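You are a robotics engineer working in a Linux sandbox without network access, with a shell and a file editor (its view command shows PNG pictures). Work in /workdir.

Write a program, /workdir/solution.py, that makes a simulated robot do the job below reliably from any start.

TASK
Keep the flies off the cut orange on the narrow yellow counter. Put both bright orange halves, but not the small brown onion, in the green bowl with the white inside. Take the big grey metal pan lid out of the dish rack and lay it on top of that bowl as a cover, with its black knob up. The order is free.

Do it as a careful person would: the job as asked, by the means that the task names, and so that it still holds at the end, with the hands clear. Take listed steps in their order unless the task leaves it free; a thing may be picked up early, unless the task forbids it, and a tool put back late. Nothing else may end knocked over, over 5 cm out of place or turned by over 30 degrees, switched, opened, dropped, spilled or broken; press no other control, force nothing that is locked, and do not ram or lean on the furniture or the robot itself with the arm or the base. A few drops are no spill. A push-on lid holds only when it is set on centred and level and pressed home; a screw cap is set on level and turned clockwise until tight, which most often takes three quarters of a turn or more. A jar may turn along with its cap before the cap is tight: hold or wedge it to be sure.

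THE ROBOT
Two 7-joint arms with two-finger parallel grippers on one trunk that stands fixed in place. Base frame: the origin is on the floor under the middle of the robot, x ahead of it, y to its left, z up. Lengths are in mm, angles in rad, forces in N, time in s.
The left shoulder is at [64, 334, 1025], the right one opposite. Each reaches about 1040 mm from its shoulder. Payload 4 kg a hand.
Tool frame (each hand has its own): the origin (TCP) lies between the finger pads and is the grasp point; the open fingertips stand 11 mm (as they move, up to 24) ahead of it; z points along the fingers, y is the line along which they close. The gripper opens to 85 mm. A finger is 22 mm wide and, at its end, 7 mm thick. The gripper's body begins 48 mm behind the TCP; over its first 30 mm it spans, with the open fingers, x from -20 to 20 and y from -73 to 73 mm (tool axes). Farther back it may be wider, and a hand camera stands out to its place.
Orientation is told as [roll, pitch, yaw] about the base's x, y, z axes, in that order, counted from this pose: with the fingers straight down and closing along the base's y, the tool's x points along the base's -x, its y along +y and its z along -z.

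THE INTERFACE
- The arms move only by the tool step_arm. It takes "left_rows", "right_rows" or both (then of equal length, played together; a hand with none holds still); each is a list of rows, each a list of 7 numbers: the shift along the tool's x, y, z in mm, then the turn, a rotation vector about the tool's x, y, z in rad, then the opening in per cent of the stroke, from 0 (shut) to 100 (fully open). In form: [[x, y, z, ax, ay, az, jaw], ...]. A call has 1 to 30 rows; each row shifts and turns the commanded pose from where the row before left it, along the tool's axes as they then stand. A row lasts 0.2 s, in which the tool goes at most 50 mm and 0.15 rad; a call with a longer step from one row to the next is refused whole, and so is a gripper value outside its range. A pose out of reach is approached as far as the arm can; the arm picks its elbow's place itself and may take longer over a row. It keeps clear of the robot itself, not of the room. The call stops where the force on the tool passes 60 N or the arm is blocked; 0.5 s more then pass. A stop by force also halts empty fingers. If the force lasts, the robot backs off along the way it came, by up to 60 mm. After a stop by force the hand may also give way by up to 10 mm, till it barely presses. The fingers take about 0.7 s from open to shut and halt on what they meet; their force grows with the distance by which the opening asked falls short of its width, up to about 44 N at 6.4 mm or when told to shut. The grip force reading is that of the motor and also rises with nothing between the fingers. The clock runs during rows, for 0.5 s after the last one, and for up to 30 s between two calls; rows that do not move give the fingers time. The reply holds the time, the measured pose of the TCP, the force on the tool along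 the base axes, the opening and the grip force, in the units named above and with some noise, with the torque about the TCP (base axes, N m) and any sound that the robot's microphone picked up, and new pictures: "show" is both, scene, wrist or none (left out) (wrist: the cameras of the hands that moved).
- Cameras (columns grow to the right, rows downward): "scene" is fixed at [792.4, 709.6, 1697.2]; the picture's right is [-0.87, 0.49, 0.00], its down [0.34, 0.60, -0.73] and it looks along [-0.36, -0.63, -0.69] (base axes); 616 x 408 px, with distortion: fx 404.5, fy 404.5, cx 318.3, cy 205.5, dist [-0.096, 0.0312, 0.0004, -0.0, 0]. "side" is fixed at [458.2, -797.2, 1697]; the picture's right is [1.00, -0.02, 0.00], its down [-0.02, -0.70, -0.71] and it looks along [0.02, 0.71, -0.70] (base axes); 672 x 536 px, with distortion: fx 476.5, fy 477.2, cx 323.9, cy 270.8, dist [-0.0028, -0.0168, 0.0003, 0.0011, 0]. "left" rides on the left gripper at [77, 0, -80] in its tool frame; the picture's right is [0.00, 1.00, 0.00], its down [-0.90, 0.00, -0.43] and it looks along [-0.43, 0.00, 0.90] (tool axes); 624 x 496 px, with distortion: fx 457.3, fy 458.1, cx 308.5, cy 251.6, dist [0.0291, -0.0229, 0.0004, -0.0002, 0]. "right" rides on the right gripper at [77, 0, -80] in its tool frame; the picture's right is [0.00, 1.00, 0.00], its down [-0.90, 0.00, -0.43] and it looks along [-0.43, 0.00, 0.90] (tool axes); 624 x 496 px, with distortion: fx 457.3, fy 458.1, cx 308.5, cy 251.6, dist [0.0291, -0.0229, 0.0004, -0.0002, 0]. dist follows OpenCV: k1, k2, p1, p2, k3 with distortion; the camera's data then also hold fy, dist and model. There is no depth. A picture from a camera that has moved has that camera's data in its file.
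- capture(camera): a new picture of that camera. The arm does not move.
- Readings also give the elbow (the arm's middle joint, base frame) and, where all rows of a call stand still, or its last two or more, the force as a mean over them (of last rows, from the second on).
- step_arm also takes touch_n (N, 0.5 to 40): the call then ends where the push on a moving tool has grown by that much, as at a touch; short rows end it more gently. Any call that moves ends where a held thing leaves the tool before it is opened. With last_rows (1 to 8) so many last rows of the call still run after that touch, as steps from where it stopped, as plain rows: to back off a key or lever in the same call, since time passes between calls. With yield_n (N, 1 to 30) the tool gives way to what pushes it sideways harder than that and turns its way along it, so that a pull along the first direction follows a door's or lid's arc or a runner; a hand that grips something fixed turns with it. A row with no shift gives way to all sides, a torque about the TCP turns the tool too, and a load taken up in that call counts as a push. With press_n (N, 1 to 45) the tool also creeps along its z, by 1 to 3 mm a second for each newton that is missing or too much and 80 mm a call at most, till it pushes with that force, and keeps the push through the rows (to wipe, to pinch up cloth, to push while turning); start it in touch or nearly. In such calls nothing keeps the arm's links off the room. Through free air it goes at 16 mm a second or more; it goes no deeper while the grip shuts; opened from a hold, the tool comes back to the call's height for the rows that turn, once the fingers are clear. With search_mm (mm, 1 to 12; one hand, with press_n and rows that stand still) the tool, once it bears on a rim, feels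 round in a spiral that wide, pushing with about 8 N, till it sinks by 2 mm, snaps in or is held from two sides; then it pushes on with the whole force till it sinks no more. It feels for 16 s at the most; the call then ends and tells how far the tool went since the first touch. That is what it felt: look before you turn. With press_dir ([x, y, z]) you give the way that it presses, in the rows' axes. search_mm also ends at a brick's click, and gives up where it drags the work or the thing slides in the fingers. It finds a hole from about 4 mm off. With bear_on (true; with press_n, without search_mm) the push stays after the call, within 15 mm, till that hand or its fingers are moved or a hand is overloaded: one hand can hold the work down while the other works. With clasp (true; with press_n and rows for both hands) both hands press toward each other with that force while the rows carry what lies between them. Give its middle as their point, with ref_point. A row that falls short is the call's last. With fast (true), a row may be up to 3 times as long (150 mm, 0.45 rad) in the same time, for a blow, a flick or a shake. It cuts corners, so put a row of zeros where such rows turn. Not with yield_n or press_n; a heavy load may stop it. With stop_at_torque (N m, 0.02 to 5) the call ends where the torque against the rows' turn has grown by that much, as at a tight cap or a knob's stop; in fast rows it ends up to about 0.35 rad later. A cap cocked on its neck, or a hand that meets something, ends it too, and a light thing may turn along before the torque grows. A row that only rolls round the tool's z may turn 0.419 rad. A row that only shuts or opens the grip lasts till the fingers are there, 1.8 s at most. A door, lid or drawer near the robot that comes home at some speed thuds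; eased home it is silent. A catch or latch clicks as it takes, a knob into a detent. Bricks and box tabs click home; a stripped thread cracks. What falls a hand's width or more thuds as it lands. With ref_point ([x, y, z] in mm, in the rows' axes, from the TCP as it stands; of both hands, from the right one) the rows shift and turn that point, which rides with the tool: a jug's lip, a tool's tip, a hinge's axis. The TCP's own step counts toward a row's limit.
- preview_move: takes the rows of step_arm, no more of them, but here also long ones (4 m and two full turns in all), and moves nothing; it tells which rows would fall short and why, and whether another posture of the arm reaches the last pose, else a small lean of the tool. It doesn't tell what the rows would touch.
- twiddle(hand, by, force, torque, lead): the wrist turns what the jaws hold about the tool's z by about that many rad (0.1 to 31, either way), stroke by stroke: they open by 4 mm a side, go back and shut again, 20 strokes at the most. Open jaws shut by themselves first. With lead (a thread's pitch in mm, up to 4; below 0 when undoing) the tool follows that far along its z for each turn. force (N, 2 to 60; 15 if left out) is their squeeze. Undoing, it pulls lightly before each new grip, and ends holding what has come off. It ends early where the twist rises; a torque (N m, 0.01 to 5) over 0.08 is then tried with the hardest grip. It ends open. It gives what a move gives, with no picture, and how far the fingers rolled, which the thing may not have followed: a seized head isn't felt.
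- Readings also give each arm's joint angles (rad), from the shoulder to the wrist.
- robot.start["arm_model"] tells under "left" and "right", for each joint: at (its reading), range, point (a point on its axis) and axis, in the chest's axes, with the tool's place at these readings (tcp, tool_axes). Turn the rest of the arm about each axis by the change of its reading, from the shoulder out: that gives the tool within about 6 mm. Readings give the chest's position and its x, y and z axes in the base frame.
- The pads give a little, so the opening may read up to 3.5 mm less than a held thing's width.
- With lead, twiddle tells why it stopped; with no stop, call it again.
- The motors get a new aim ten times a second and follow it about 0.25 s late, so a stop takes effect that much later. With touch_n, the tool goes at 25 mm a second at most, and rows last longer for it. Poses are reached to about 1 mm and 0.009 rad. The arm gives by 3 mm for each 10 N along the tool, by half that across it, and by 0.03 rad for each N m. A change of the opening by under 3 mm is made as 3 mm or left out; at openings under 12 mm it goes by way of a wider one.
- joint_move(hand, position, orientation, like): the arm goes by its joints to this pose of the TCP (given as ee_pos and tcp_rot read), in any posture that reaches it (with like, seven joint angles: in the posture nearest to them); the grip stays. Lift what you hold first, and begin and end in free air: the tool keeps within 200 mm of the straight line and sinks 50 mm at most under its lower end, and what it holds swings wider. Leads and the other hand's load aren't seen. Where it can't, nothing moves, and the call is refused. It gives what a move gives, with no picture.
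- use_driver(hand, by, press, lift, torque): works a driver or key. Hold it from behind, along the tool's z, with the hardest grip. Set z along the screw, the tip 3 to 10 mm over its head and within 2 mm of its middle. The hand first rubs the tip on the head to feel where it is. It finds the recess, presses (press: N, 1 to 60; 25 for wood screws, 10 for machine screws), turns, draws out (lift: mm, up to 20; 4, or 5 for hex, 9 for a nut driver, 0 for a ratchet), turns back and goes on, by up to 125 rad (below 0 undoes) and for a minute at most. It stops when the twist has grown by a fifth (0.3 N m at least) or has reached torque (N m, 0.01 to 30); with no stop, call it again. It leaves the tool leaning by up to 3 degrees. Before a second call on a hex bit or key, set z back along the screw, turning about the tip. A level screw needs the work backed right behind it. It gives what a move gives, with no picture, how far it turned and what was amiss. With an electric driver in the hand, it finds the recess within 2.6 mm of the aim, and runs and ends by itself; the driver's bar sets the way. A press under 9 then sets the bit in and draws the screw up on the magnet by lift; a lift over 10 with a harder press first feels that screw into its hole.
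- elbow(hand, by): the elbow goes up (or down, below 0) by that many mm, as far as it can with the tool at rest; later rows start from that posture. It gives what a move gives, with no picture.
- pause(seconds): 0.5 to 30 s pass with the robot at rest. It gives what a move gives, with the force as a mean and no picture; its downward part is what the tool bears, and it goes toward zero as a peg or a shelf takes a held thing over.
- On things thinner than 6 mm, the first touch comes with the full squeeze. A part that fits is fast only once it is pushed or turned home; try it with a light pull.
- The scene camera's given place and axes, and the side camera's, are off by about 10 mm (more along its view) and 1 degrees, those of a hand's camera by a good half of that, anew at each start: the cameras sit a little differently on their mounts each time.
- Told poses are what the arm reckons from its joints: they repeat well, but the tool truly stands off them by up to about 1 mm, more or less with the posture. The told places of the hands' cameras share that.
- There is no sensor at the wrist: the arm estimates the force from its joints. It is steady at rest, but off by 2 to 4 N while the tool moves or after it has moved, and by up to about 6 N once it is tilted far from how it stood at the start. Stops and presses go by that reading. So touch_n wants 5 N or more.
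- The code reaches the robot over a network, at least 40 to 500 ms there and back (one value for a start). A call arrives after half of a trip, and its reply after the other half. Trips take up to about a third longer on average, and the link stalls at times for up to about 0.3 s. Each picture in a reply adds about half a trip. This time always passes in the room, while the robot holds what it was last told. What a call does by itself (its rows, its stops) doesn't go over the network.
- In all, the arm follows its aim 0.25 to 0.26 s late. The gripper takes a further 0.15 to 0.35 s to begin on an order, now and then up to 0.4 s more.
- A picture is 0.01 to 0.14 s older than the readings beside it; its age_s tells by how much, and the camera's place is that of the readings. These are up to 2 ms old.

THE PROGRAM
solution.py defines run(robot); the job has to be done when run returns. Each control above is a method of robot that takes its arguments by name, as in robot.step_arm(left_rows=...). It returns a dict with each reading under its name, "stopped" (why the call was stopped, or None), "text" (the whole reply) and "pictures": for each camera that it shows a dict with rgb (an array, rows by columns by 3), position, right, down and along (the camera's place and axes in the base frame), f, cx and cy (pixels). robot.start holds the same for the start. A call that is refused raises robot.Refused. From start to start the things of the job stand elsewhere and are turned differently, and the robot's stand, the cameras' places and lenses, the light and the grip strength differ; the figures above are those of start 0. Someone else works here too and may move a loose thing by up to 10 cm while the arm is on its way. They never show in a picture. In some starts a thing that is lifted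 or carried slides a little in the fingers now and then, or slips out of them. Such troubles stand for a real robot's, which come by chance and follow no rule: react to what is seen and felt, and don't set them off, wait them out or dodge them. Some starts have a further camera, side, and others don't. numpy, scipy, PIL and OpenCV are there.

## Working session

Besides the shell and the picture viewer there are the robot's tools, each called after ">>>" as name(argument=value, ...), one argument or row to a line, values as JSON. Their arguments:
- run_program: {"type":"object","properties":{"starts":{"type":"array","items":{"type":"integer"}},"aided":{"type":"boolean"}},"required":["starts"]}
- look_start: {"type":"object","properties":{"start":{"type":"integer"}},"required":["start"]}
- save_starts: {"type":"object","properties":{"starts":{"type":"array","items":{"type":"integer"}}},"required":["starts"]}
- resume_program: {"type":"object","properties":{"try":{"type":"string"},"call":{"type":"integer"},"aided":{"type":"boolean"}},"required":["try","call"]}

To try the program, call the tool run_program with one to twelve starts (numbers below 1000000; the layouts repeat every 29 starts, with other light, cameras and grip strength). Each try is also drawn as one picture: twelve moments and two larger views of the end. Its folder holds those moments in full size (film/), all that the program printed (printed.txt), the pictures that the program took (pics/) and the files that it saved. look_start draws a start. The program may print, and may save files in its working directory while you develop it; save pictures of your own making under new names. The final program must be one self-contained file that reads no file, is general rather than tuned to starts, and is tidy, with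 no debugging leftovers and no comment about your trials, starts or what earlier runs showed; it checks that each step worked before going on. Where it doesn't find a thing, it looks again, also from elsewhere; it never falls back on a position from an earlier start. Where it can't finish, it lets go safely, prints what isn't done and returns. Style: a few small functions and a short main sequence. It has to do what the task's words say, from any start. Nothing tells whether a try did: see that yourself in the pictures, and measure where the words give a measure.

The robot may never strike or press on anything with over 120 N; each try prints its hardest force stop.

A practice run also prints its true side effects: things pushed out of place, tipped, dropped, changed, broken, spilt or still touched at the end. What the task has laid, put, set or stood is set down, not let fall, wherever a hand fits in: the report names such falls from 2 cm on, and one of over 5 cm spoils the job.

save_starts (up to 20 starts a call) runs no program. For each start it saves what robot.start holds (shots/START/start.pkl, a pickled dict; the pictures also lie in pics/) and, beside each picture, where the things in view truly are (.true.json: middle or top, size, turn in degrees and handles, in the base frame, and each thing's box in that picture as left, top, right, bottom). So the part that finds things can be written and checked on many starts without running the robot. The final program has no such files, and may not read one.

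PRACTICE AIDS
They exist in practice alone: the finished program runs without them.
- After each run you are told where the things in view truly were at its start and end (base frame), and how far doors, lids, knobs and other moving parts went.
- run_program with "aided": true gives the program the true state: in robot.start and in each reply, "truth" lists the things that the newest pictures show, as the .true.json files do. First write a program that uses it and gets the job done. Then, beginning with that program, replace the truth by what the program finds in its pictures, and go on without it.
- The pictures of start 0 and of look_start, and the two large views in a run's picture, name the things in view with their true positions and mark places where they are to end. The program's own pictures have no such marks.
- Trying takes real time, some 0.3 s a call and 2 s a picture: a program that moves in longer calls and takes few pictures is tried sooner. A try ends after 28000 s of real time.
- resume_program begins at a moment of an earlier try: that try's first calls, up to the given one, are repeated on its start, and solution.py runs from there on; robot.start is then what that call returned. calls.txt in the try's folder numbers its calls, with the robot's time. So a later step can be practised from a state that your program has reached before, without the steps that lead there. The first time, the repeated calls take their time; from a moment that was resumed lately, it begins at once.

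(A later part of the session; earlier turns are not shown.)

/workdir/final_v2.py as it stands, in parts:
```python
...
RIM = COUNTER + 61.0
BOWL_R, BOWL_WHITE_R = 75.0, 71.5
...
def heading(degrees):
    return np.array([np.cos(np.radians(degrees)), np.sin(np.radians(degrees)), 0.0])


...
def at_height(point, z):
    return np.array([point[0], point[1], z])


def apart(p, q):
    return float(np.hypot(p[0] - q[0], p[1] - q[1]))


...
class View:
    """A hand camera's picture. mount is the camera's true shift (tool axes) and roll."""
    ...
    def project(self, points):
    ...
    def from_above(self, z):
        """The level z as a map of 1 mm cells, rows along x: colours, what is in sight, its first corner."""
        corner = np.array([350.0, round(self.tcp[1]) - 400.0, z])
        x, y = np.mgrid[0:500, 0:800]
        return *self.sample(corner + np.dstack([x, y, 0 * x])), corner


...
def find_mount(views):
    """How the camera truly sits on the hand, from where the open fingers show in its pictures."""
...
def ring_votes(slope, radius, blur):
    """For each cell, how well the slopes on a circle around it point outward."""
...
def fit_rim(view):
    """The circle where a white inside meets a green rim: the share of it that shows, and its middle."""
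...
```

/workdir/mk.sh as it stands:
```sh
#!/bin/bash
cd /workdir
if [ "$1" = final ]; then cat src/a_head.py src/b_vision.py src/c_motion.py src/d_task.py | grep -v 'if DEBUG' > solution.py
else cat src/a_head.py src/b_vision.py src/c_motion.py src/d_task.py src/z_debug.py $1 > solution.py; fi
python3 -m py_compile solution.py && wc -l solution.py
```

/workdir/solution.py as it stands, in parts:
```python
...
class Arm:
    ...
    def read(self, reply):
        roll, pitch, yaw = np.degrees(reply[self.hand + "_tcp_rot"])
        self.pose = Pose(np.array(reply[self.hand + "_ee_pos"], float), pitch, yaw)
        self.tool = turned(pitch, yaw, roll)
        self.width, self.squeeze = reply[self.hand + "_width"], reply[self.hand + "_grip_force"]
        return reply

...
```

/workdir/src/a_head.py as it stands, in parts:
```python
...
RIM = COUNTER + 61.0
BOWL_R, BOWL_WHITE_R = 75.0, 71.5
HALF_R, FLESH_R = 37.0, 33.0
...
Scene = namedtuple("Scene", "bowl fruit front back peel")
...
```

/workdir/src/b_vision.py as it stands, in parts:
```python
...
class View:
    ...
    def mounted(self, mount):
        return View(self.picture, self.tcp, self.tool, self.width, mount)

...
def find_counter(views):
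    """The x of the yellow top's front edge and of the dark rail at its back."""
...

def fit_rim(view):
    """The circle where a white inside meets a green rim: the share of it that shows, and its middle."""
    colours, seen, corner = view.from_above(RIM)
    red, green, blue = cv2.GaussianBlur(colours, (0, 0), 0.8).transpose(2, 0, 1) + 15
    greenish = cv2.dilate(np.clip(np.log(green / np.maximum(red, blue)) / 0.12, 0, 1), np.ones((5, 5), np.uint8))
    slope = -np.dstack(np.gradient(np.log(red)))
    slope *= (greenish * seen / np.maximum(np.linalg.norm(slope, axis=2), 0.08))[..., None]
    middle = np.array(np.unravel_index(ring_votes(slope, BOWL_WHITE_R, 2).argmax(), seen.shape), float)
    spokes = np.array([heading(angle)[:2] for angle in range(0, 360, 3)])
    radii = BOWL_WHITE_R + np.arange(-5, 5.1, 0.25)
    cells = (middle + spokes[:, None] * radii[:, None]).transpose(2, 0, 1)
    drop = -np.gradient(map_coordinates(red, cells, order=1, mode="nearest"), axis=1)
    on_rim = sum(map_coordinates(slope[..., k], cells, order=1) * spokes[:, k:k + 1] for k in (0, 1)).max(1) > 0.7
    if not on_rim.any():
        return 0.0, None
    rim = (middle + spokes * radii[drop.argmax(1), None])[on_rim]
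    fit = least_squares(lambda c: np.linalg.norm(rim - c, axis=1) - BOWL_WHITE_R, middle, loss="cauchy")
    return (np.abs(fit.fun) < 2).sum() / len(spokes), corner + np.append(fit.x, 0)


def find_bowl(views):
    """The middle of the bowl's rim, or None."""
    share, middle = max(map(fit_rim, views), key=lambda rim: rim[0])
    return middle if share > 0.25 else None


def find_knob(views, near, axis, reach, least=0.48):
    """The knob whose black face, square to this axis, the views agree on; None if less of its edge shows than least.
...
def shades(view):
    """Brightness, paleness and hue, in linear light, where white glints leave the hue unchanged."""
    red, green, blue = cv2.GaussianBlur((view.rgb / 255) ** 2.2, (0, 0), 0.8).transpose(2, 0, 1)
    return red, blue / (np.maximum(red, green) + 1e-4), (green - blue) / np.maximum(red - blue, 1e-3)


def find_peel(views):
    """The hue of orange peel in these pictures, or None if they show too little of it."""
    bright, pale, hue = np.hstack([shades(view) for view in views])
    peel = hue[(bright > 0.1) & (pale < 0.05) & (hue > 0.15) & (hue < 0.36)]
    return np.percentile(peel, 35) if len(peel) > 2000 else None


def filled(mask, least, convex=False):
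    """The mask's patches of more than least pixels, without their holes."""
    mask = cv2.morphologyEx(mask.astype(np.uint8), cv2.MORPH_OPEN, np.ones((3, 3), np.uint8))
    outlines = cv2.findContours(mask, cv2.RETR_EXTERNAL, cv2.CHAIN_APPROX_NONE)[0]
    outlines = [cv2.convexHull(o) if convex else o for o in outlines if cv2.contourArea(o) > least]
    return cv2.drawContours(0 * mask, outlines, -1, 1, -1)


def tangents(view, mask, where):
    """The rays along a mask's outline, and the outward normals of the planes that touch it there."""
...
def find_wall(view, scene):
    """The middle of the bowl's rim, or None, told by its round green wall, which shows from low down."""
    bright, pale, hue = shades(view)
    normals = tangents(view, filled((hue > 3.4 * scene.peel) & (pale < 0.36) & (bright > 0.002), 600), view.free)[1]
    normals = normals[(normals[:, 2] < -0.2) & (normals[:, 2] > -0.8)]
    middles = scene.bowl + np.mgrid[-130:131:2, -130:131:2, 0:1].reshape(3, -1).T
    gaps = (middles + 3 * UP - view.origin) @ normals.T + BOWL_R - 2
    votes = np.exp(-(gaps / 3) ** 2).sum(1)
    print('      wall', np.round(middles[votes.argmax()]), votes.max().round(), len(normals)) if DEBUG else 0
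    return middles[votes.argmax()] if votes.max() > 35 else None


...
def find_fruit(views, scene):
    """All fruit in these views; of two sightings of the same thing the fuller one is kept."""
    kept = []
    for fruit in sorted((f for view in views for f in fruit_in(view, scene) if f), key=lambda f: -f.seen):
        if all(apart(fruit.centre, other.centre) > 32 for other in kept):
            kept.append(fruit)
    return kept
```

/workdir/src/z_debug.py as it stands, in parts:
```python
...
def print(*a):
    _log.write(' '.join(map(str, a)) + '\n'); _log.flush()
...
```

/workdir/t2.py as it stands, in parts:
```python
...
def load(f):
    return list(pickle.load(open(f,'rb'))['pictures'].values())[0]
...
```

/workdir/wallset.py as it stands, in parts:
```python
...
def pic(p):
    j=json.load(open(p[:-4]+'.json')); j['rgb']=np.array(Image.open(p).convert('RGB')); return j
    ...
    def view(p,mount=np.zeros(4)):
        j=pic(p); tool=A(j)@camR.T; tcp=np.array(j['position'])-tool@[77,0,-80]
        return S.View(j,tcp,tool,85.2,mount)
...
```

```bash
cd /workdir && python3 - <<'E'
p='src/b_vision.py'; s=open(p).read()
old='''    bright, pale, hue = shades(view)
    normals = tangents(view, filled((hue > 3.4 * scene.peel) & (pale < 0.36) & (bright > 0.002), 600), view.free)[1]
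'''
new='''    _, pale, hue = shades(view)
    normals = tangents(view, filled((hue > 3.4 * scene.peel) & (pale < 0.36), 600), view.free)[1]
'''
assert s.count(old)==1; open(p,'w').write(s.replace(old,new))
E
./mk.sh final; diff final_v2.py solution.py; ls runs/029_start3152/pics | grep png | tr '\n' ' '; echo; ls runs/031_start61058/pics | grep png | tr '\n' ' '; echo; cut -d' ' -f1,2,4 runs/031_start61058/calls.txt | grep -n joint_move
python3 - <<'E'
from PIL import Image
import glob
P=sorted(glob.glob('/workdir/runs/029_start3152/pics/*_right.png')); P=[p for p in P if 120<int(p.split('/')[-1][:3])<=140][-4:]
Q=sorted(glob.glob('/workdir/runs/031_start61058/pics/*_right.png'))[1:17]
o=Image.new('RGB',(312*4,248*5))
for i,p in enumerate(P+Q): o.paste(Image.open(p).convert('RGB').resize((312,248)),(312*(i%4),248*(i//4)))
o.save('/workdir/peek.png'); print([p.split('/')[-1][:3] for p in P+Q])
E
```

```text
932 solution.py
304,305c304,305
<     bright, pale, hue = shades(view)
<     normals = tangents(view, filled((hue > 3.4 * scene.peel) & (pale < 0.36) & (bright > 0.002), 600), view.free)[1]
---
>     _, pale, hue = shades(view)
>     normals = tangents(view, filled((hue > 3.4 * scene.peel) & (pale < 0.36), 600), view.free)[1]
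000_left.png 000_right.png 000_scene.png 000_side.png 007_right.png 011_right.png 014_right.png 018_right.png 034_right.png 037_right.png 041_right.png 046_right.png 055_right.png 058_right.png 062_right.png 067_right.png 073_right.png 083_right.png 086_right.png 089_right.png 093_right.png 108_right.png 111_right.png 114_right.png 119_right.png 125_right.png 134_right.png 137_right.png 140_right.png 148_left.png 151_left.png 155_left.png 158_left.png 161_left.png 173_right.png 175_right.png 177_right.png 183_left.png 186_left.png 187_right.png 
000_left.png 000_right.png 000_scene.png 000_side.png 007_right.png 010_right.png 014_right.png 018_right.png 034_right.png 037_right.png 041_right.png 045_right.png 057_right.png 061_right.png 064_right.png 069_right.png 076_right.png 085_right.png 089_right.png 092_right.png 096_right.png 111_right.png 114_right.png 118_right.png 122_right.png 128_right.png 138_right.png 141_right.png 144_right.png 152_left.png 155_left.png 159_left.png 162_left.png 165_left.png 177_right.png 179_right.png 181_right.png 187_left.png 190_left.png 191_right.png 
1:1 15.3 joint_move
2:2 19.4 joint_move
41:41 99.1 joint_move
121:121 249.2 joint_move
163:163 322.8 joint_move
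167:167 343.0 joint_move
['125', '134', '137', '140', '007', '010', '014', '018', '034', '037', '041', '045', '057', '061', '064', '069', '076', '085', '089', '092']
```

View /workdir/peek.png

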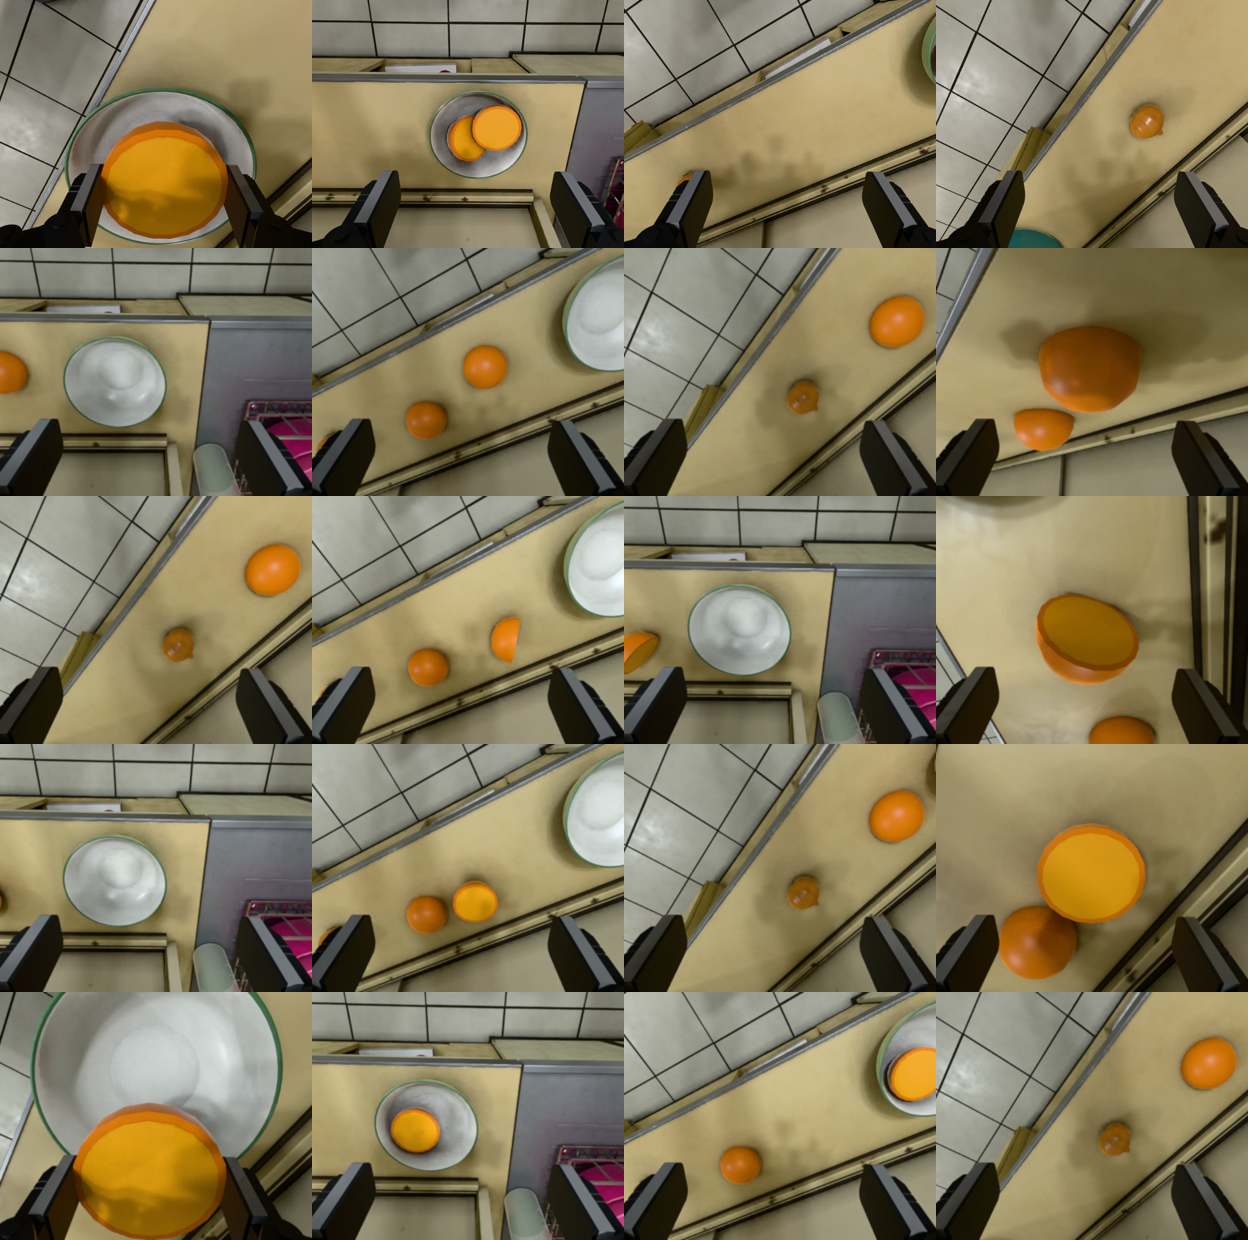

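```bash
cd /workdir && cat > rimset.py <<'E'
import glob,json,pickle,sys,os
import numpy as np
from multiprocessing import Pool
import final_v2 as S
from wallset import pic
camR=np.array([[0,-0.9,-0.43],[1,0,0],[0,-0.43,0.9]]); camR/=np.linalg.norm(camR,axis=0)
def view(p,mount=np.zeros(4)):
    j=pic(p); tool=np.column_stack([j[n] for n in('right','down','along')])@camR.T; tcp=np.array(j['position'])-tool@[77,0,-80]
    return S.View(j,tcp,tool,85.2,mount)
def one(d):
    P=sorted(glob.glob(d+'/pics/*_right.png'))[1:]
    mount=S.find_mount([view(p) for p in P[:3]])
    sv=[]
    for p in P:
        v=view(p,mount)
        if any(np.linalg.norm(v.tcp-q.pos)<8 for q in S.SURVEY+S.WIDER_SURVEY): sv.append((p,v))
    out=[]
    for i in range(0,len(sv)-2,3):
        F=[S.fit_rim(v) for p,v in sv[i:i+3]]
        k=int(np.argmax([f[0] for f in F]))
        out.append(dict(names=[p for p,v in sv[i:i+3]],mount=mount,shares=[f[0] for f in F],best=k,mid=F[k][1],n=len(sv)))
    return out
if __name__=='__main__':
    D=sum([sorted(glob.glob(f'runs/{a}_*')) for a in sys.argv[1:]],[])
    with Pool(4) as pool: R=sum(pool.map(one,D),[])
    pickle.dump(R,open('rimset.pkl','wb')); print(len(R), 'odd counts', {r['names'][0].split('/')[1] for r in R if r['n']%3})
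    for r in sorted(R,key=lambda r:max(r['shares']))[:14]: print(r['names'][r['best']][5:],np.round(r['shares'],2),None if r['mid'] is None else np.round(r['mid']))
    print(np.percentile([max(r['shares']) for r in R],[5,25,50]))
E
time python3 rimset.py 026 027 028 029 030 031
```

```text
301 odd counts {'027_start741', '031_start27345', '026_start741'}
026_start741/pics/200_right.png [0.07 0.07 0.  ] [ 530. -906.  956.]
027_start741/pics/238_right.png [0.05 0.08 0.  ] [ 521. -910.  956.]
031_start27345/pics/139_right.png [0.24 0.07 0.09] [ 556. -114.  956.]
026_start741/pics/131_right.png [0.12 0.   0.26] [ 612. -108.  956.]
027_start741/pics/132_right.png [0.15 0.   0.28] [ 611. -107.  956.]
031_start27345/pics/155_right.png [0.12 0.   0.38] [ 557. -113.  956.]
031_start27345/pics/089_right.png [0.43 0.08 0.09] [ 556. -114.  956.]
031_start27345/pics/119_right.png [0.09 0.07 0.44] [ 556. -112.  956.]
029_start2964/pics/158_right.png [0.48 0.   0.08] [565.  26. 956.]
029_start3029/pics/115_right.png [0.55 0.34 0.  ] [ 590. -182.  956.]
031_start27345/pics/033_right.png [0.56 0.15 0.09] [ 557. -113.  956.]
031_start61058/pics/138_right.png [0.57 0.22 0.  ] [ 592. -185.  956.]
026_start856/pics/156_right.png [0.57 0.   0.07] [ 629. -104.  956.]
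027_start741/pics/287_right.png [0.06 0.58 0.  ] [ 612. -106.  956.]
[0.59166667 0.84166667 0.95833333]
real	0m49.478s
user	1m30.777s
sys	0m5.643s
```

```bash
cd /workdir && python3 - <<'E'
import pickle,glob,numpy as np,cv2
from PIL import Image
import final_v2 as S
from rimset import view
R=pickle.load(open('rimset.pkl','rb'))
for r in R:
    if '3152' in r['names'][0] or '27345' in r['names'][0]: print([n[-13:-10] for n in r['names']],np.round(r['shares'],2),np.round(r['mount'],3))
print(len({r['names'][0].split('/')[1] for r in R}))
d='runs/029_start3152'; P=sorted(glob.glob(d+'/pics/*_right.png'))[1:]
mount=S.find_mount([view(p) for p in P[:3]]); print(mount)
for p in P[:3]+[d+'/pics/134_right.png']:
    v=view(p,mount); print(p[-13:],np.round(v.tcp),S.fit_rim(v), S.fit_rim(view(p)))
print(open(d+'/pics/134_right.json').read().replace('\n','').replace(' ',''))
E
```

```text
['007', '010', '014'] [0.59 0.15 0.08] [-0.471  1.679 -6.312  0.   ]
['033', '037', '040'] [0.56 0.15 0.09] [-0.471  1.679 -6.312  0.   ]
['061', '064', '067'] [0.58 0.14 0.08] [-0.471  1.679 -6.312  0.   ]
['089', '092', '095'] [0.43 0.08 0.09] [-0.471  1.679 -6.312  0.   ]
['112', '115', '119'] [0.09 0.07 0.44] [-0.471  1.679 -6.312  0.   ]
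['139', '142', '145'] [0.24 0.07 0.09] [-0.471  1.679 -6.312  0.   ]
['148', '151', '155'] [0.12 0.   0.38] [-0.471  1.679 -6.312  0.   ]
47
[ 7.84354696e+00 -5.32273800e+00 -1.22994694e+01 -6.44936224e-03]
007_right.png [ 509. -130. 1163.] (np.float64(0.9583333333333334), array([ 589.16751953, -123.13061518,  956.        ])) (np.float64(0.375), array([ 591.06323578, -122.52517434,  956.        ]))
011_right.png [ 514. -373. 1161.] (np.float64(0.16666666666666666), array([ 587.65925665, -129.04403925,  956.        ])) (np.float64(0.15833333333333333), array([ 593.11609509, -133.27796179,  956.        ]))
014_right.png [ 493. -603. 1152.] (np.float64(0.08333333333333333), array([ 610.70750465, -839.73121687,  956.        ])) (np.float64(0.09166666666666666), array([ 609.20910562, -827.63477013,  956.        ]))
134_right.png [ 510. -130. 1162.] (np.float64(0.075), array([ 446.60134936, -139.60252305,  956.        ])) (np.float64(0.35), array([ 584.15086585, -108.40807181,  956.        ]))
{"position":[433.6,-130.7,1243.1],"right":[-0.0056,1.0,0.0055],"down":[0.9059,0.0028,0.4234],"along":[0.4234,0.0073,-0.9059],"f":457.3,"cx":308.5,"cy":251.6,"fy":458.1,"dist":[0.0291,-0.0229,0.0004,-0.0002,0],"model":"radial","age_s":0.127}
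```

```bash
cd /workdir && cat > rimvis.py <<'E'
import pickle,glob,numpy as np,cv2
from PIL import Image
import final_v2 as S
from rimset import view
cases=[('031_start27345','139',(558,-112)),('026_start741','131',(612,-107)),('029_start3152','134',(585,-118)),('029_start2964','158',(564,26))]
rows=[]
for d,n,c in cases:
    P=sorted(glob.glob(f'runs/{d}/pics/*_right.png'))[1:]
    mount=S.find_mount([view(p) for p in P[:3]])
    v=view(f'runs/{d}/pics/{n}_right.png',mount)
    colours,seen,corner=v.from_above(S.RIM)
    red,green,blue=cv2.GaussianBlur(colours,(0,0),0.8).transpose(2,0,1)+15
    g0=np.clip(np.log(green/np.maximum(red,blue))/0.12,0,1)
    slope=np.linalg.norm(np.dstack(np.gradient(np.log(red))),axis=2)/0.08
    i,j=(np.array(c)-corner[:2]).astype(int); sl=np.s_[i-100:i+100,j-100:j+100]
    G=lambda a: np.repeat((np.clip(a,0,1)*255).astype(np.uint8)[...,None],3,2)
    rows.append(np.hstack([x[sl] for x in (np.clip(colours*1.4,0,255).astype(np.uint8),G(g0*seen),G(slope),G(0.5+np.log(green/red)/0.4))]))
Image.fromarray(cv2.resize(np.vstack(rows),None,fx=1.5,fy=1.5,interpolation=cv2.INTER_NEAREST)).save('rimvis.png')
E
python3 rimvis.py
```

```text
(no output)
```

View /workdir/rimvis.png

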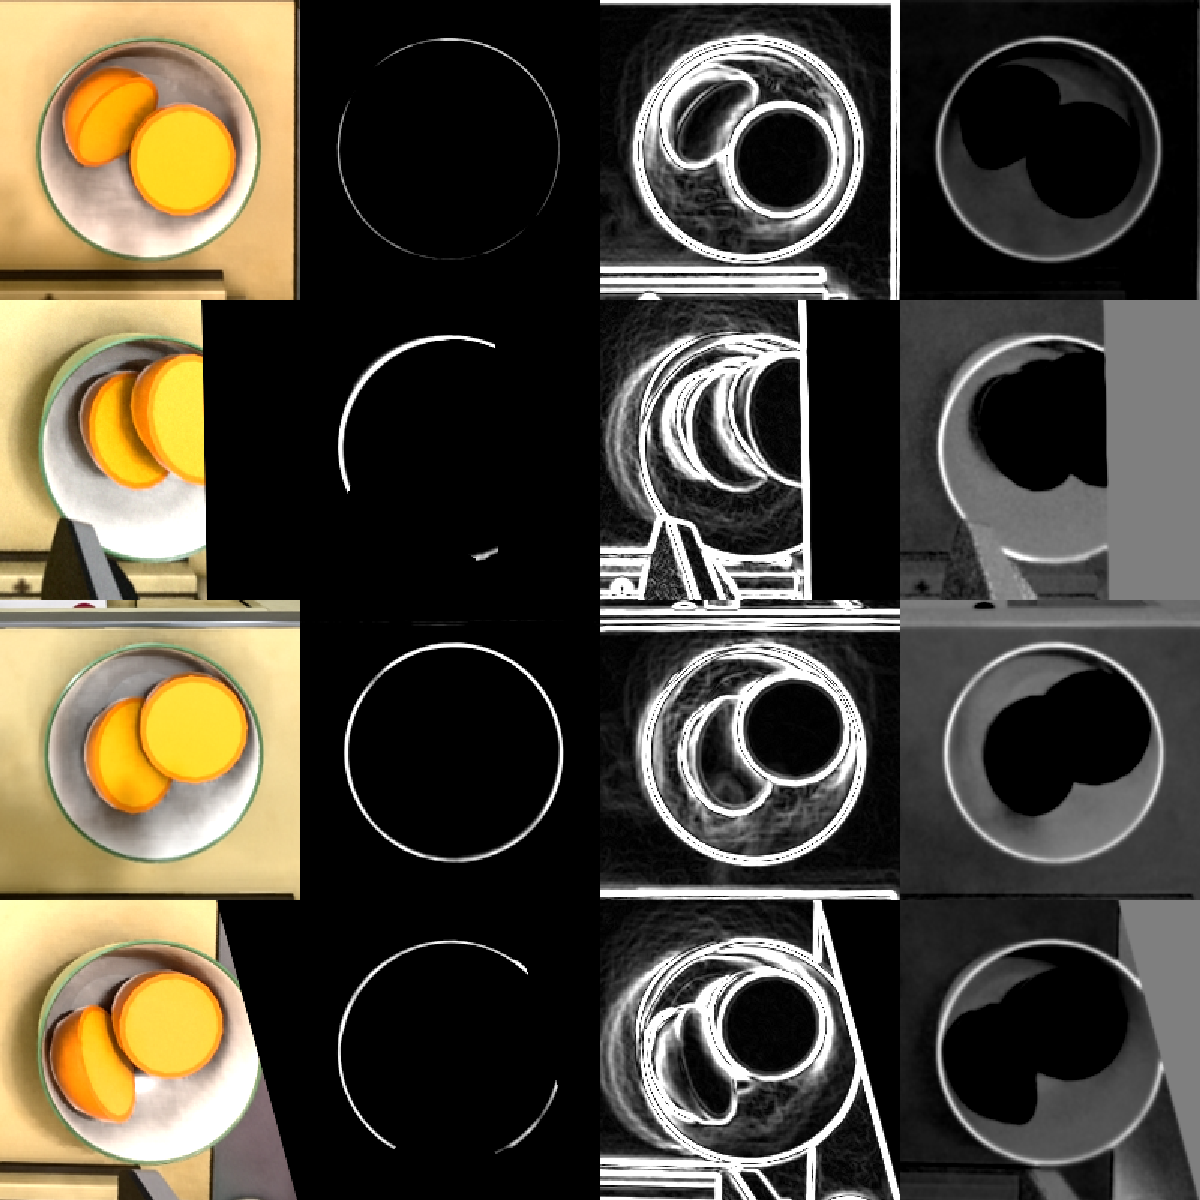

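```bash
cd /workdir && nproc && ls runs/*/*.pkl | sed 's/.*p[0-9]*_//' | sort | uniq -c; cat > rimbench.py <<'E'
import glob,pickle,sys,random,numpy as np,cv2
from multiprocessing import Pool
from scipy.ndimage import map_coordinates
from scipy.optimize import least_squares
import final_v2 as S
from final_v2 import RIM,BOWL_WHITE_R,ring_votes,heading
cv2.setNumThreads(1)
def new_rim(view,R=73.3,thr=0.08,floor=-0.1):
    colours, seen, corner = view.from_above(RIM)
    red, green, blue = cv2.GaussianBlur(colours, (0, 0), 0.8).transpose(2, 0, 1) + 15
    tint = np.maximum(np.log(green / np.maximum(red, blue)), floor)
    line = cv2.morphologyEx(tint, cv2.MORPH_TOPHAT, np.ones((11, 11), np.uint8)) * seen
    slope = np.dstack(np.gradient(np.minimum(line, 0.15)))
    middle = np.array(np.unravel_index(ring_votes(slope, R - 2, 2).argmax(), seen.shape), float)
    spokes = np.array([heading(angle)[:2] for angle in range(0, 360, 3)])
    radii = R + np.arange(-5, 5.1, 0.25)
    profiles = map_coordinates(line, (middle + spokes[:, None] * radii[:, None]).transpose(2, 0, 1), order=1)
    rim = (middle + spokes * radii[profiles.argmax(1), None])[profiles.max(1) > thr]
    if not len(rim):
        return 0.0, None, 0
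    fit = least_squares(lambda c: np.linalg.norm(rim - c, axis=1) - R, middle, loss="cauchy")
    return (np.abs(fit.fun) < 2).sum() / len(spokes), corner + np.append(fit.x, 0), np.median(fit.fun)
AUG={'plain':((1,1,1),0,0),'warm':((1.05,0.98,0.92),0.8,0),'cool':((0.94,1.0,1.06),0,0),'green':((0.96,1.04,0.96),0,2),'dark':((0.6,0.6,0.6),0.8,3)}
def load(f,aug):
    d=pickle.load(open(f,'rb')); p=dict(d['pictures']['right']); g,b,n=AUG[aug]
    rgb=p['rgb']*np.float32(g)
    if b: rgb=cv2.GaussianBlur(rgb,(0,0),b)
    if n: rgb=rgb+np.random.default_rng(1).normal(0,n,rgb.shape)
    p['rgb']=np.clip(rgb,0,255).round()
    t=[t['centre'] for t in d['truth'] if t['name']=='enamel bowl']
    return S.View(p,d['tcp'],d['rot'],d['width'],d['mount']),(np.array(t[0],float) if t else None),d
def one(f):
    out={}
    for aug in AUG:
        v,t,d=load(f,aug)
        if not d['mount'].any(): return None
        vis=0
        if t is not None:
            px=v.project(S.at_height(t,RIM)+np.array([73*heading(a) for a in range(0,360,5)]))
            vis=map_coordinates(v.free,px.T[::-1],order=0).mean()
        res=[]
        for fn in (S.fit_rim,new_rim):
            r=fn(v); res+= [r[0], 999 if (t is None or r[1] is None) else S.apart(r[1],t)]
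        out[aug]=res+[r[2]]
    return dict(f=f,vis=vis,**out)
if __name__=='__main__':
    F=[f for a in ('020','023','025','027','028','030') for f in glob.glob(f'runs/{a}_*/p*.pkl') if f.endswith(('survey.pkl','put_in_bowl.pkl'))]
    random.seed(0); random.shuffle(F); F=[f for f in F if 'put_in' in f]+[f for f in F if 'survey' in f][:int(sys.argv[1])]
    with Pool(4) as pool: R=[r for r in pool.map(one,F,8) if r]
    pickle.dump(R,open('rimbench.pkl','wb'))
    for kind in ('survey','put_in'):
        for aug in AUG:
            A=np.array([[r['vis']]+r[aug] for r in R if kind in r['f']])
            for name,k in (('old',1),('new',3)):
                s,e=A[:,k],A[:,k+1]; good=A[:,0]>0.55; ok=(s>0.25)&(e<8)
                print(f'{kind} {aug:5} {name} visible {good.sum()} missed {(good&~ok).sum()} share min/5% {s[good].min():.2f} {np.percentile(s[good],5):.2f} err med/95/max {np.median(e[ok]):.1f} {np.percentile(e[ok],95):.1f} {e[ok].max():.1f} | false {((s>0.25)&(e>=8)).sum()} top wrong {s[e>=8].max() if (e>=8).any() else 0:.2f}', f'dr {np.median(A[good,5]):.2f}' if name=='new' else '')
E
time python3 rimbench.py 400
```

```text
2
    220 knob_in_rack_left.pkl
     88 level_knob_left.pkl
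     23 lid_gap.pkl
     20 lid_lies_well.pkl
    135 lower_lid.pkl
     92 put_in_bowl.pkl
    886 survey.pkl
    248 take.pkl
survey plain old visible 138 missed 0 share min/5% 0.34 0.61 err med/95/max 2.2 4.7 5.1 | false 0 top wrong 0.19 
survey plain new visible 138 missed 0 share min/5% 0.60 0.76 err med/95/max 1.9 4.7 5.3 | false 2 top wrong 0.35 dr 0.19
survey warm  old visible 138 missed 33 share min/5% 0.00 0.06 err med/95/max 1.9 4.7 5.0 | false 0 top wrong 0.13 
survey warm  new visible 138 missed 0 share min/5% 0.52 0.73 err med/95/max 1.9 4.6 5.4 | false 1 top wrong 0.34 dr 0.17
survey cool  old visible 138 missed 0 share min/5% 0.40 0.65 err med/95/max 2.2 4.7 5.1 | false 0 top wrong 0.21 
survey cool  new visible 138 missed 0 share min/5% 0.52 0.76 err med/95/max 1.9 4.8 5.3 | false 2 top wrong 0.38 dr 0.40
survey green old visible 138 missed 0 share min/5% 0.40 0.66 err med/95/max 2.2 4.7 5.2 | false 0 top wrong 0.22 
survey green new visible 138 missed 0 share min/5% 0.61 0.76 err med/95/max 1.9 4.7 5.2 | false 2 top wrong 0.38 dr 0.18
survey dark  old visible 138 missed 0 share min/5% 0.33 0.53 err med/95/max 2.1 4.6 5.3 | false 0 top wrong 0.15 
survey dark  new visible 138 missed 0 share min/5% 0.53 0.75 err med/95/max 1.9 4.8 5.3 | false 2 top wrong 0.39 dr 0.18
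put_in plain old visible 84 missed 0 share min/5% 0.37 0.40 err med/95/max 1.2 2.8 3.4 | false 0 top wrong 0.00 
put_in plain new visible 84 missed 0 share min/5% 0.38 0.39 err med/95/max 1.1 2.5 3.3 | false 0 top wrong 0.00 dr 0.13
put_in warm  old visible 84 missed 0 share min/5% 0.37 0.40 err med/95/max 1.2 2.8 3.4 | false 0 top wrong 0.00 
put_in warm  new visible 84 missed 0 share min/5% 0.38 0.39 err med/95/max 1.0 2.4 3.3 | false 0 top wrong 0.00 dr 0.12
put_in cool  old visible 84 missed 0 share min/5% 0.37 0.40 err med/95/max 1.2 2.8 3.4 | false 0 top wrong 0.00 
put_in cool  new visible 84 missed 0 share min/5% 0.36 0.40 err med/95/max 1.1 2.6 3.5 | false 0 top wrong 0.00 dr 0.16
put_in green old visible 84 missed 0 share min/5% 0.37 0.40 err med/95/max 1.2 2.8 3.4 | false 0 top wrong 0.00 
put_in green new visible 84 missed 0 share min/5% 0.36 0.39 err med/95/max 1.1 2.5 3.2 | false 0 top wrong 0.00 dr 0.12
put_in dark  old visible 84 missed 0 share min/5% 0.37 0.40 err med/95/max 1.2 2.8 3.4 | false 0 top wrong 0.00 
put_in dark  new visible 84 missed 0 share min/5% 0.37 0.39 err med/95/max 1.1 2.5 3.2 | false 0 top wrong 0.00 dr 0.12
real	3m5.606s
user	5m34.660s
sys	0m31.438s
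```

```bash
cd /workdir && python3 - <<'E'
import pickle,numpy as np,cv2
from PIL import Image
from rimbench import *
R=pickle.load(open('rimbench.pkl','rb'))
W=sorted([r for r in R if max(r[a][2] if r[a][3]>=8 else 0 for a in AUG)>0],key=lambda r:-max(r[a][2] if r[a][3]>=8 else 0 for a in AUG))
ims=[]
for r in W[:8]:
    print(r['f'][5:],'vis %.2f'%r['vis'],' '.join('%s %.2f/%.0f'%(a,r[a][2],r[a][3]) for a in AUG))
    v,t,d=load(r['f'],'plain'); s,m,_=new_rim(v); im=v.rgb.astype(np.uint8).copy()
    if m is not None:
        for p in v.project(m+np.array([73*heading(a) for a in range(0,360,8)])): cv2.circle(im,tuple(int(x) for x in p),2,(255,0,255),-1)
    ims.append(cv2.resize(im,(312,248)))
Image.fromarray(np.vstack([np.hstack(ims[:4]),np.hstack(ims[4:8])])).save('rimfalse.png')
E
```

```text
027_start741/p22_survey.pkl vis 0.00 plain 0.35/930 warm 0.34/930 cool 0.38/928 green 0.38/930 dark 0.39/930
020_start6/p07_survey.pkl vis 0.00 plain 0.28/972 warm 0.23/972 cool 0.28/970 green 0.26/972 dark 0.28/972
025_start21/p28_survey.pkl vis 0.00 plain 0.23/938 warm 0.16/940 cool 0.23/938 green 0.23/939 dark 0.24/939
025_start57/p32_survey.pkl vis 0.00 plain 0.23/656 warm 0.14/656 cool 0.24/654 green 0.23/656 dark 0.22/656
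025_start21/p19_survey.pkl vis 0.00 plain 0.22/940 warm 0.16/941 cool 0.23/939 green 0.23/940 dark 0.23/940
025_start21/p07_survey.pkl vis 0.00 plain 0.23/940 warm 0.13/941 cool 0.23/939 green 0.23/940 dark 0.23/940
025_start57/p23_survey.pkl vis 0.00 plain 0.22/655 warm 0.16/655 cool 0.23/654 green 0.23/655 dark 0.23/655
025_start57/p27_survey.pkl vis 0.00 plain 0.22/655 warm 0.13/656 cool 0.23/654 green 0.23/655 dark 0.22/655
```

View /workdir/rimfalse.png

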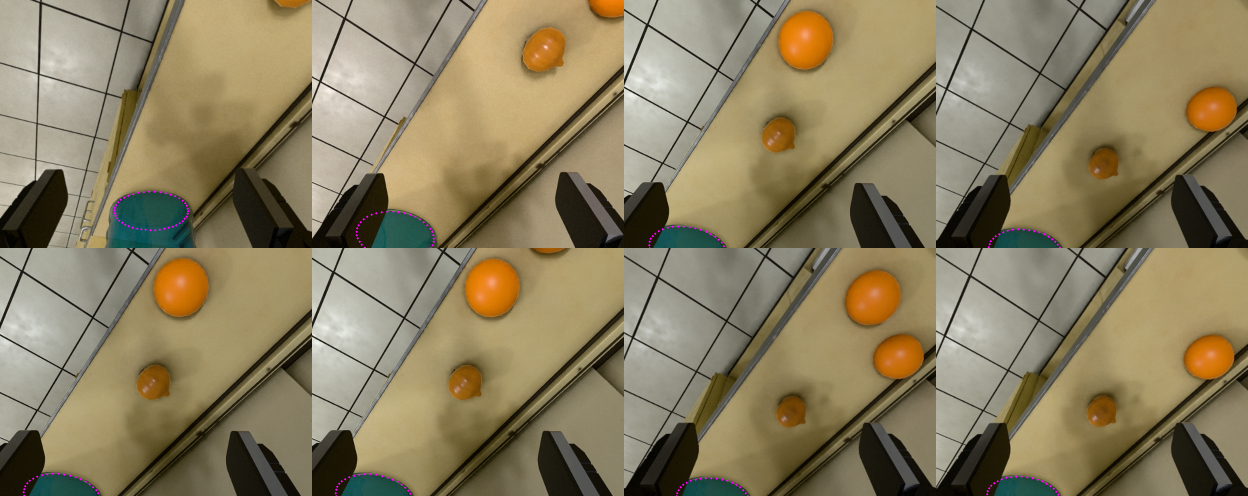

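```bash
cd /workdir && python3 - <<'E'
import re
p='src/b_vision.py'; s=open(p).read()
a=s.index('def fit_rim(view):'); b=s.index('def find_bowl(views):')
new='''def fit_rim(view):
    """The thin green ring around a white inside: the share of it that shows, and its middle."""
    colours, seen, corner = view.from_above(RIM)
    red, green, blue = cv2.GaussianBlur(colours, (0, 0), 0.8).transpose(2, 0, 1) + 15
    tint = np.maximum(np.log(green / np.maximum(red, blue)), -0.1)
    line = cv2.morphologyEx(tint, cv2.MORPH_TOPHAT, np.ones((11, 11), np.uint8)) * seen
    slope = np.dstack(np.gradient(np.minimum(line, 0.15)))
    middle = np.array(np.unravel_index(ring_votes(slope, RIM_R - 2, 2).argmax(), seen.shape), float)
    spokes = np.array([heading(angle)[:2] for angle in range(0, 360, 3)])
    radii = RIM_R + np.arange(-5, 5.1, 0.25)
    cells = (middle + spokes[:, None] * radii[:, None]).transpose(2, 0, 1)
    across = map_coordinates(line, cells, order=1)
    on_rim = (across.max(1) > 0.08) & (map_coordinates(red / green, cells[..., 0], order=1) > 0.8)
    if not on_rim.any():
        return 0.0, None
    rim = (middle + spokes * radii[across.argmax(1), None])[on_rim]
    fit = least_squares(lambda c: np.linalg.norm(rim - c, axis=1) - RIM_R, middle, loss="cauchy")
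    return (np.abs(fit.fun) < 2).sum() / len(spokes), corner + np.append(fit.x, 0)


'''
open(p,'w').write(s[:a]+new+s[b:])
p='src/a_head.py'; s=open(p).read()
assert 'BOWL_R, BOWL_WHITE_R = 75.0, 71.5' in s
open(p,'w').write(s.replace('BOWL_R, BOWL_WHITE_R = 75.0, 71.5','BOWL_R, RIM_R = 75.0, 73.5'))
E
./mk.sh final; grep -n BOWL_WHITE solution.py; cp solution.py cand_v3.py
cat > rimbench2.py <<'E'
import glob,pickle,numpy as np
from multiprocessing import Pool
from scipy.ndimage import map_coordinates
import cand_v3 as S
from rimbench import load,AUG
def one(f):
    out={}
    for aug in ('plain','warm','cool','dark'):
        v,t,d=load(f,aug)
        if not d['mount'].any(): return None
        vis=0
        if t is not None:
            px=v.project(S.at_height(t,S.RIM)+np.array([73*S.heading(a) for a in range(0,360,5)]))
            vis=map_coordinates(v.free,px.T[::-1],order=0).mean()
        r=S.fit_rim(v); out[aug]=[r[0], 999 if (t is None or r[1] is None) else S.apart(r[1],t)]
    return dict(f=f,vis=vis,**out)
if __name__=='__main__':
    F=[f for f in glob.glob('runs/*/p*.pkl') if f.endswith(('survey.pkl','put_in_bowl.pkl'))]
    with Pool(2) as pool: R=[r for r in pool.map(one,F,8) if r]
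    print(len(R))
    for kind in ('survey','put_in'):
        for aug in ('plain','warm','cool','dark'):
            A=np.array([[r['vis']]+r[aug] for r in R if kind in r['f']])
            s,e=A[:,1],A[:,2]; good=A[:,0]>0.55; ok=(s>0.25)&(e<8)
            print(f'{kind} {aug:5} visible {good.sum()} missed {(good&~ok).sum()} share min/5% {s[good].min():.2f} {np.percentile(s[good],5):.2f} err med/95/max {np.median(e[ok]):.1f} {np.percentile(e[ok],95):.1f} {e[ok].max():.1f} | false {((s>0.25)&(e>=8)).sum()} top wrong {s[e>=8].max() if (e>=8).any() else 0:.2f}')
    for r in sorted([r for r in R if r['plain'][1]>=8],key=lambda r:-r['plain'][0])[:4]: print(r)
    print('put_in low', sorted((round(r['plain'][0],2),round(r['vis'],2)) for r in R if 'put_in' in r['f'])[:8])
E
time python3 rimbench2.py
python3 - <<'E'
import glob,numpy as np,pickle
import cand_v3 as S
from rimset import view
R=pickle.load(open('rimset.pkl','rb'))
for r in sorted(R,key=lambda r:max(r['shares']))[:10]:
    print(r['names'][0][5:],np.round(r['shares'],2),np.round([S.fit_rim(view(p,r['mount']))[0] for p in r['names']],2))
P=sorted(glob.glob('runs/029_start3152/pics/*_right.png'))[1:]
print(S.fit_rim(view('runs/029_start3152/pics/134_right.png',S.find_mount([view(p) for p in P[:3]]))))
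E
```

```text
932 solution.py
849
survey plain visible 278 missed 0 share min/5% 0.62 0.77 err med/95/max 2.1 4.4 5.6 | false 0 top wrong 0.12
survey warm  visible 278 missed 0 share min/5% 0.52 0.76 err med/95/max 2.0 4.3 5.6 | false 0 top wrong 0.08
survey cool  visible 278 missed 0 share min/5% 0.52 0.75 err med/95/max 2.0 4.5 5.6 | false 0 top wrong 0.10
survey dark  visible 278 missed 0 share min/5% 0.59 0.76 err med/95/max 2.0 4.5 5.7 | false 0 top wrong 0.13
put_in plain visible 84 missed 0 share min/5% 0.36 0.40 err med/95/max 1.0 2.4 3.1 | false 0 top wrong 0.00
put_in warm  visible 84 missed 0 share min/5% 0.36 0.39 err med/95/max 1.1 2.4 3.2 | false 0 top wrong 0.00
put_in cool  visible 84 missed 0 share min/5% 0.36 0.40 err med/95/max 1.2 2.4 3.4 | false 0 top wrong 0.00
put_in dark  visible 84 missed 0 share min/5% 0.37 0.40 err med/95/max 1.1 2.4 3.2 | false 0 top wrong 0.00
{'f': 'runs/030_start3216/p05_survey.pkl', 'vis': np.float64(0.0), 'plain': [np.float64(0.11666666666666667), 410.23009654544114], 'warm': [0.0, 999], 'cool': [np.float64(0.08333333333333333), 449.2337096888869], 'dark': [np.float64(0.09166666666666666), 454.5304877512844]}
{'f': 'runs/023_start17/p12_survey.pkl', 'vis': np.float64(0.0), 'plain': [np.float64(0.10833333333333334), 339.3469910799381], 'warm': [0.0, 999], 'cool': [np.float64(0.06666666666666667), 480.61998183667697], 'dark': [np.float64(0.11666666666666667), 334.1402260266452]}
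{'f': 'runs/023_start17/p05_survey.pkl', 'vis': np.float64(0.0), 'plain': [np.float64(0.10833333333333334), 342.333634679667], 'warm': [0.0, 999], 'cool': [np.float64(0.058333333333333334), 494.84381004383124], 'dark': [np.float64(0.09166666666666666), 334.5736669045401]}
{'f': 'runs/028_start1604/p06_survey.pkl', 'vis': np.float64(0.0), 'plain': [np.float64(0.10833333333333334), 505.1035603634638], 'warm': [0.0, 999], 'cool': [np.float64(0.09166666666666666), 291.8714891228928], 'dark': [np.float64(0.09166666666666666), 453.1808851315512]}
put_in low [(np.float64(0.36), np.float64(0.6)), (np.float64(0.38), np.float64(0.61)), (np.float64(0.38), np.float64(0.62)), (np.float64(0.39), np.float64(0.64)), (np.float64(0.4), np.float64(0.62)), (np.float64(0.4), np.float64(0.62)), (np.float64(0.4), np.float64(0.65)), (np.float64(0.4), np.float64(0.65))]
026_start741/pics/200_right.png [0.07 0.07 0.  ] [0.1  0.08 0.1 ]
027_start741/pics/223_right.png [0.05 0.08 0.  ] [0.11 0.08 0.08]
031_start27345/pics/139_right.png [0.24 0.07 0.09] [0.99 0.15 0.05]
026_start741/pics/124_right.png [0.12 0.   0.26] [0.   0.02 0.4 ]
027_start741/pics/126_right.png [0.15 0.   0.28] [0.   0.03 0.41]
031_start27345/pics/148_right.png [0.12 0.   0.38] [0.   0.   0.65]
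031_start27345/pics/089_right.png [0.43 0.08 0.09] [1.   0.14 0.02]
031_start27345/pics/112_right.png [0.09 0.07 0.44] [0.03 0.14 1.  ]
029_start2964/pics/158_right.png [0.48 0.   0.08] [0.69 0.   0.  ]
029_start3029/pics/115_right.png [0.55 0.34 0.  ] [1.   0.45 0.09]
(np.float64(0.5833333333333334), array([ 585.7689167 , -114.53576235,  956.        ]))
real	2m42.047s
user	4m35.761s
sys	0m34.271s
```

```bash
cd /workdir && cat > fruitbench.py <<'E'
import glob,pickle,sys,numpy as np,cv2
from multiprocessing import Pool
import importlib
S=importlib.import_module(sys.argv[1])
cv2.setNumThreads(1)
AUG={'plain':((1,1,1),0,0),'warm':((1.04,0.99,0.94),0.6,0),'cool':((0.95,1.0,1.05),0,0),'dark':((0.7,0.7,0.7),0.6,2),'bright':((1.15,1.15,1.15),0,0)}
def load(f,aug,hand='right',mount=None):
    d=pickle.load(open(f,'rb')); p=dict(d['pictures'][hand]); g,b,n=AUG[aug]
    rgb=p['rgb']*np.float32(g)
    if b: rgb=cv2.GaussianBlur(rgb,(0,0),b)
    if n: rgb=rgb+np.random.default_rng(1).normal(0,n,rgb.shape)
    p['rgb']=np.clip(rgb,0,255).round()
    return S.View(p,d['tcp'],d['rot'],d['width'],np.zeros(4) if mount is None else mount),d['truth']
def one(dr):
    F=sorted(glob.glob(dr+'/p*_survey.pkl')); K=sorted(glob.glob(dr+'/p*_knob_in_rack_left.pkl')); out=[]
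    for aug in AUG:
        V=[load(f,aug)[0] for f in F[:3]]; mount=S.find_mount(V); peel=S.find_peel(V)
        if not peel: out.append((dr,aug,'no peel')); continue
        for tag,G in (('first',F[:3]),('last',F[-3:])):
            L=[load(f,aug,mount=mount) for f in G]; V=[l[0] for l in L]
            T={(t['name'],tuple(np.round(np.array(t['centre'])/10))):t for l in L for t in l[1]}.values()
            bowl=S.find_bowl(V)
            if bowl is None: out.append((dr,aug,tag+' no bowl')); continue
            sc=S.Scene(bowl,[],*S.find_counter(V),peel)
            if not 190<sc.back-sc.front<290 and tag=='first': out.append((dr,aug,f'counter {sc.front} {sc.back}'))
            fr=S.find_fruit(V,sc); H=[f for f in fr if f.kind=='half' and f.seen>0.8]
            TH=[t for t in T if t['name']=='orange half']
            for t in TH:
                e=min([S.apart(h.centre+18.5*h.axis,t['centre']) for h in H],default=999)
                if e>(10 if tag=='first' else 22): out.append((dr,aug,f'{tag} half missed {e:.0f}'))
            for h in H:
                if min([S.apart(h.centre+18.5*h.axis,t['centre']) for t in TH],default=999)>25: out.append((dr,aug,f'{tag} false half {np.round(h.centre)}'))
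        if len(K)>=3:
            L=[load(f,aug,'left') for f in K[:3]]; m=S.find_mount([l[0] for l in L])
            k=S.find_knob([l[0].mounted(m) for l in L],np.array([610.,430,1030]),S.RACK_AXIS,(200,70,80))
            t=[t['centre'] for l in L for t in l[1] if t['name']=='pan lid']
            if k is None or (t and abs(k[1]-t[0][1])>8): out.append((dr,aug,f'knob {k}'))
    return out
if __name__=='__main__':
    D=sum([sorted(glob.glob(f'runs/{a}_*')) for a in sys.argv[2:]],[])
    with Pool(2) as pool:
        for o in pool.imap(one,D):
            for x in o: print(*x,flush=True)
    print('done',len(D))
E
time python3 fruitbench.py cand_v3 028 030
```

```text
done 12
real	2m22.969s
user	4m33.080s
sys	0m5.214s
```

```bash
cd /workdir && cmp solution.py cand_v3.py && time timeout 560 python3 fruitbench.py cand_v3 020 023 025
```

```text
runs/020_start6 bright first false half [ 571. -530.  933.]
runs/020_start6 bright last false half [ 571. -529.  933.]
runs/025_start20 bright last half missed 68
done 29
real	5m36.982s
user	10m31.296s
sys	0m11.621s
```

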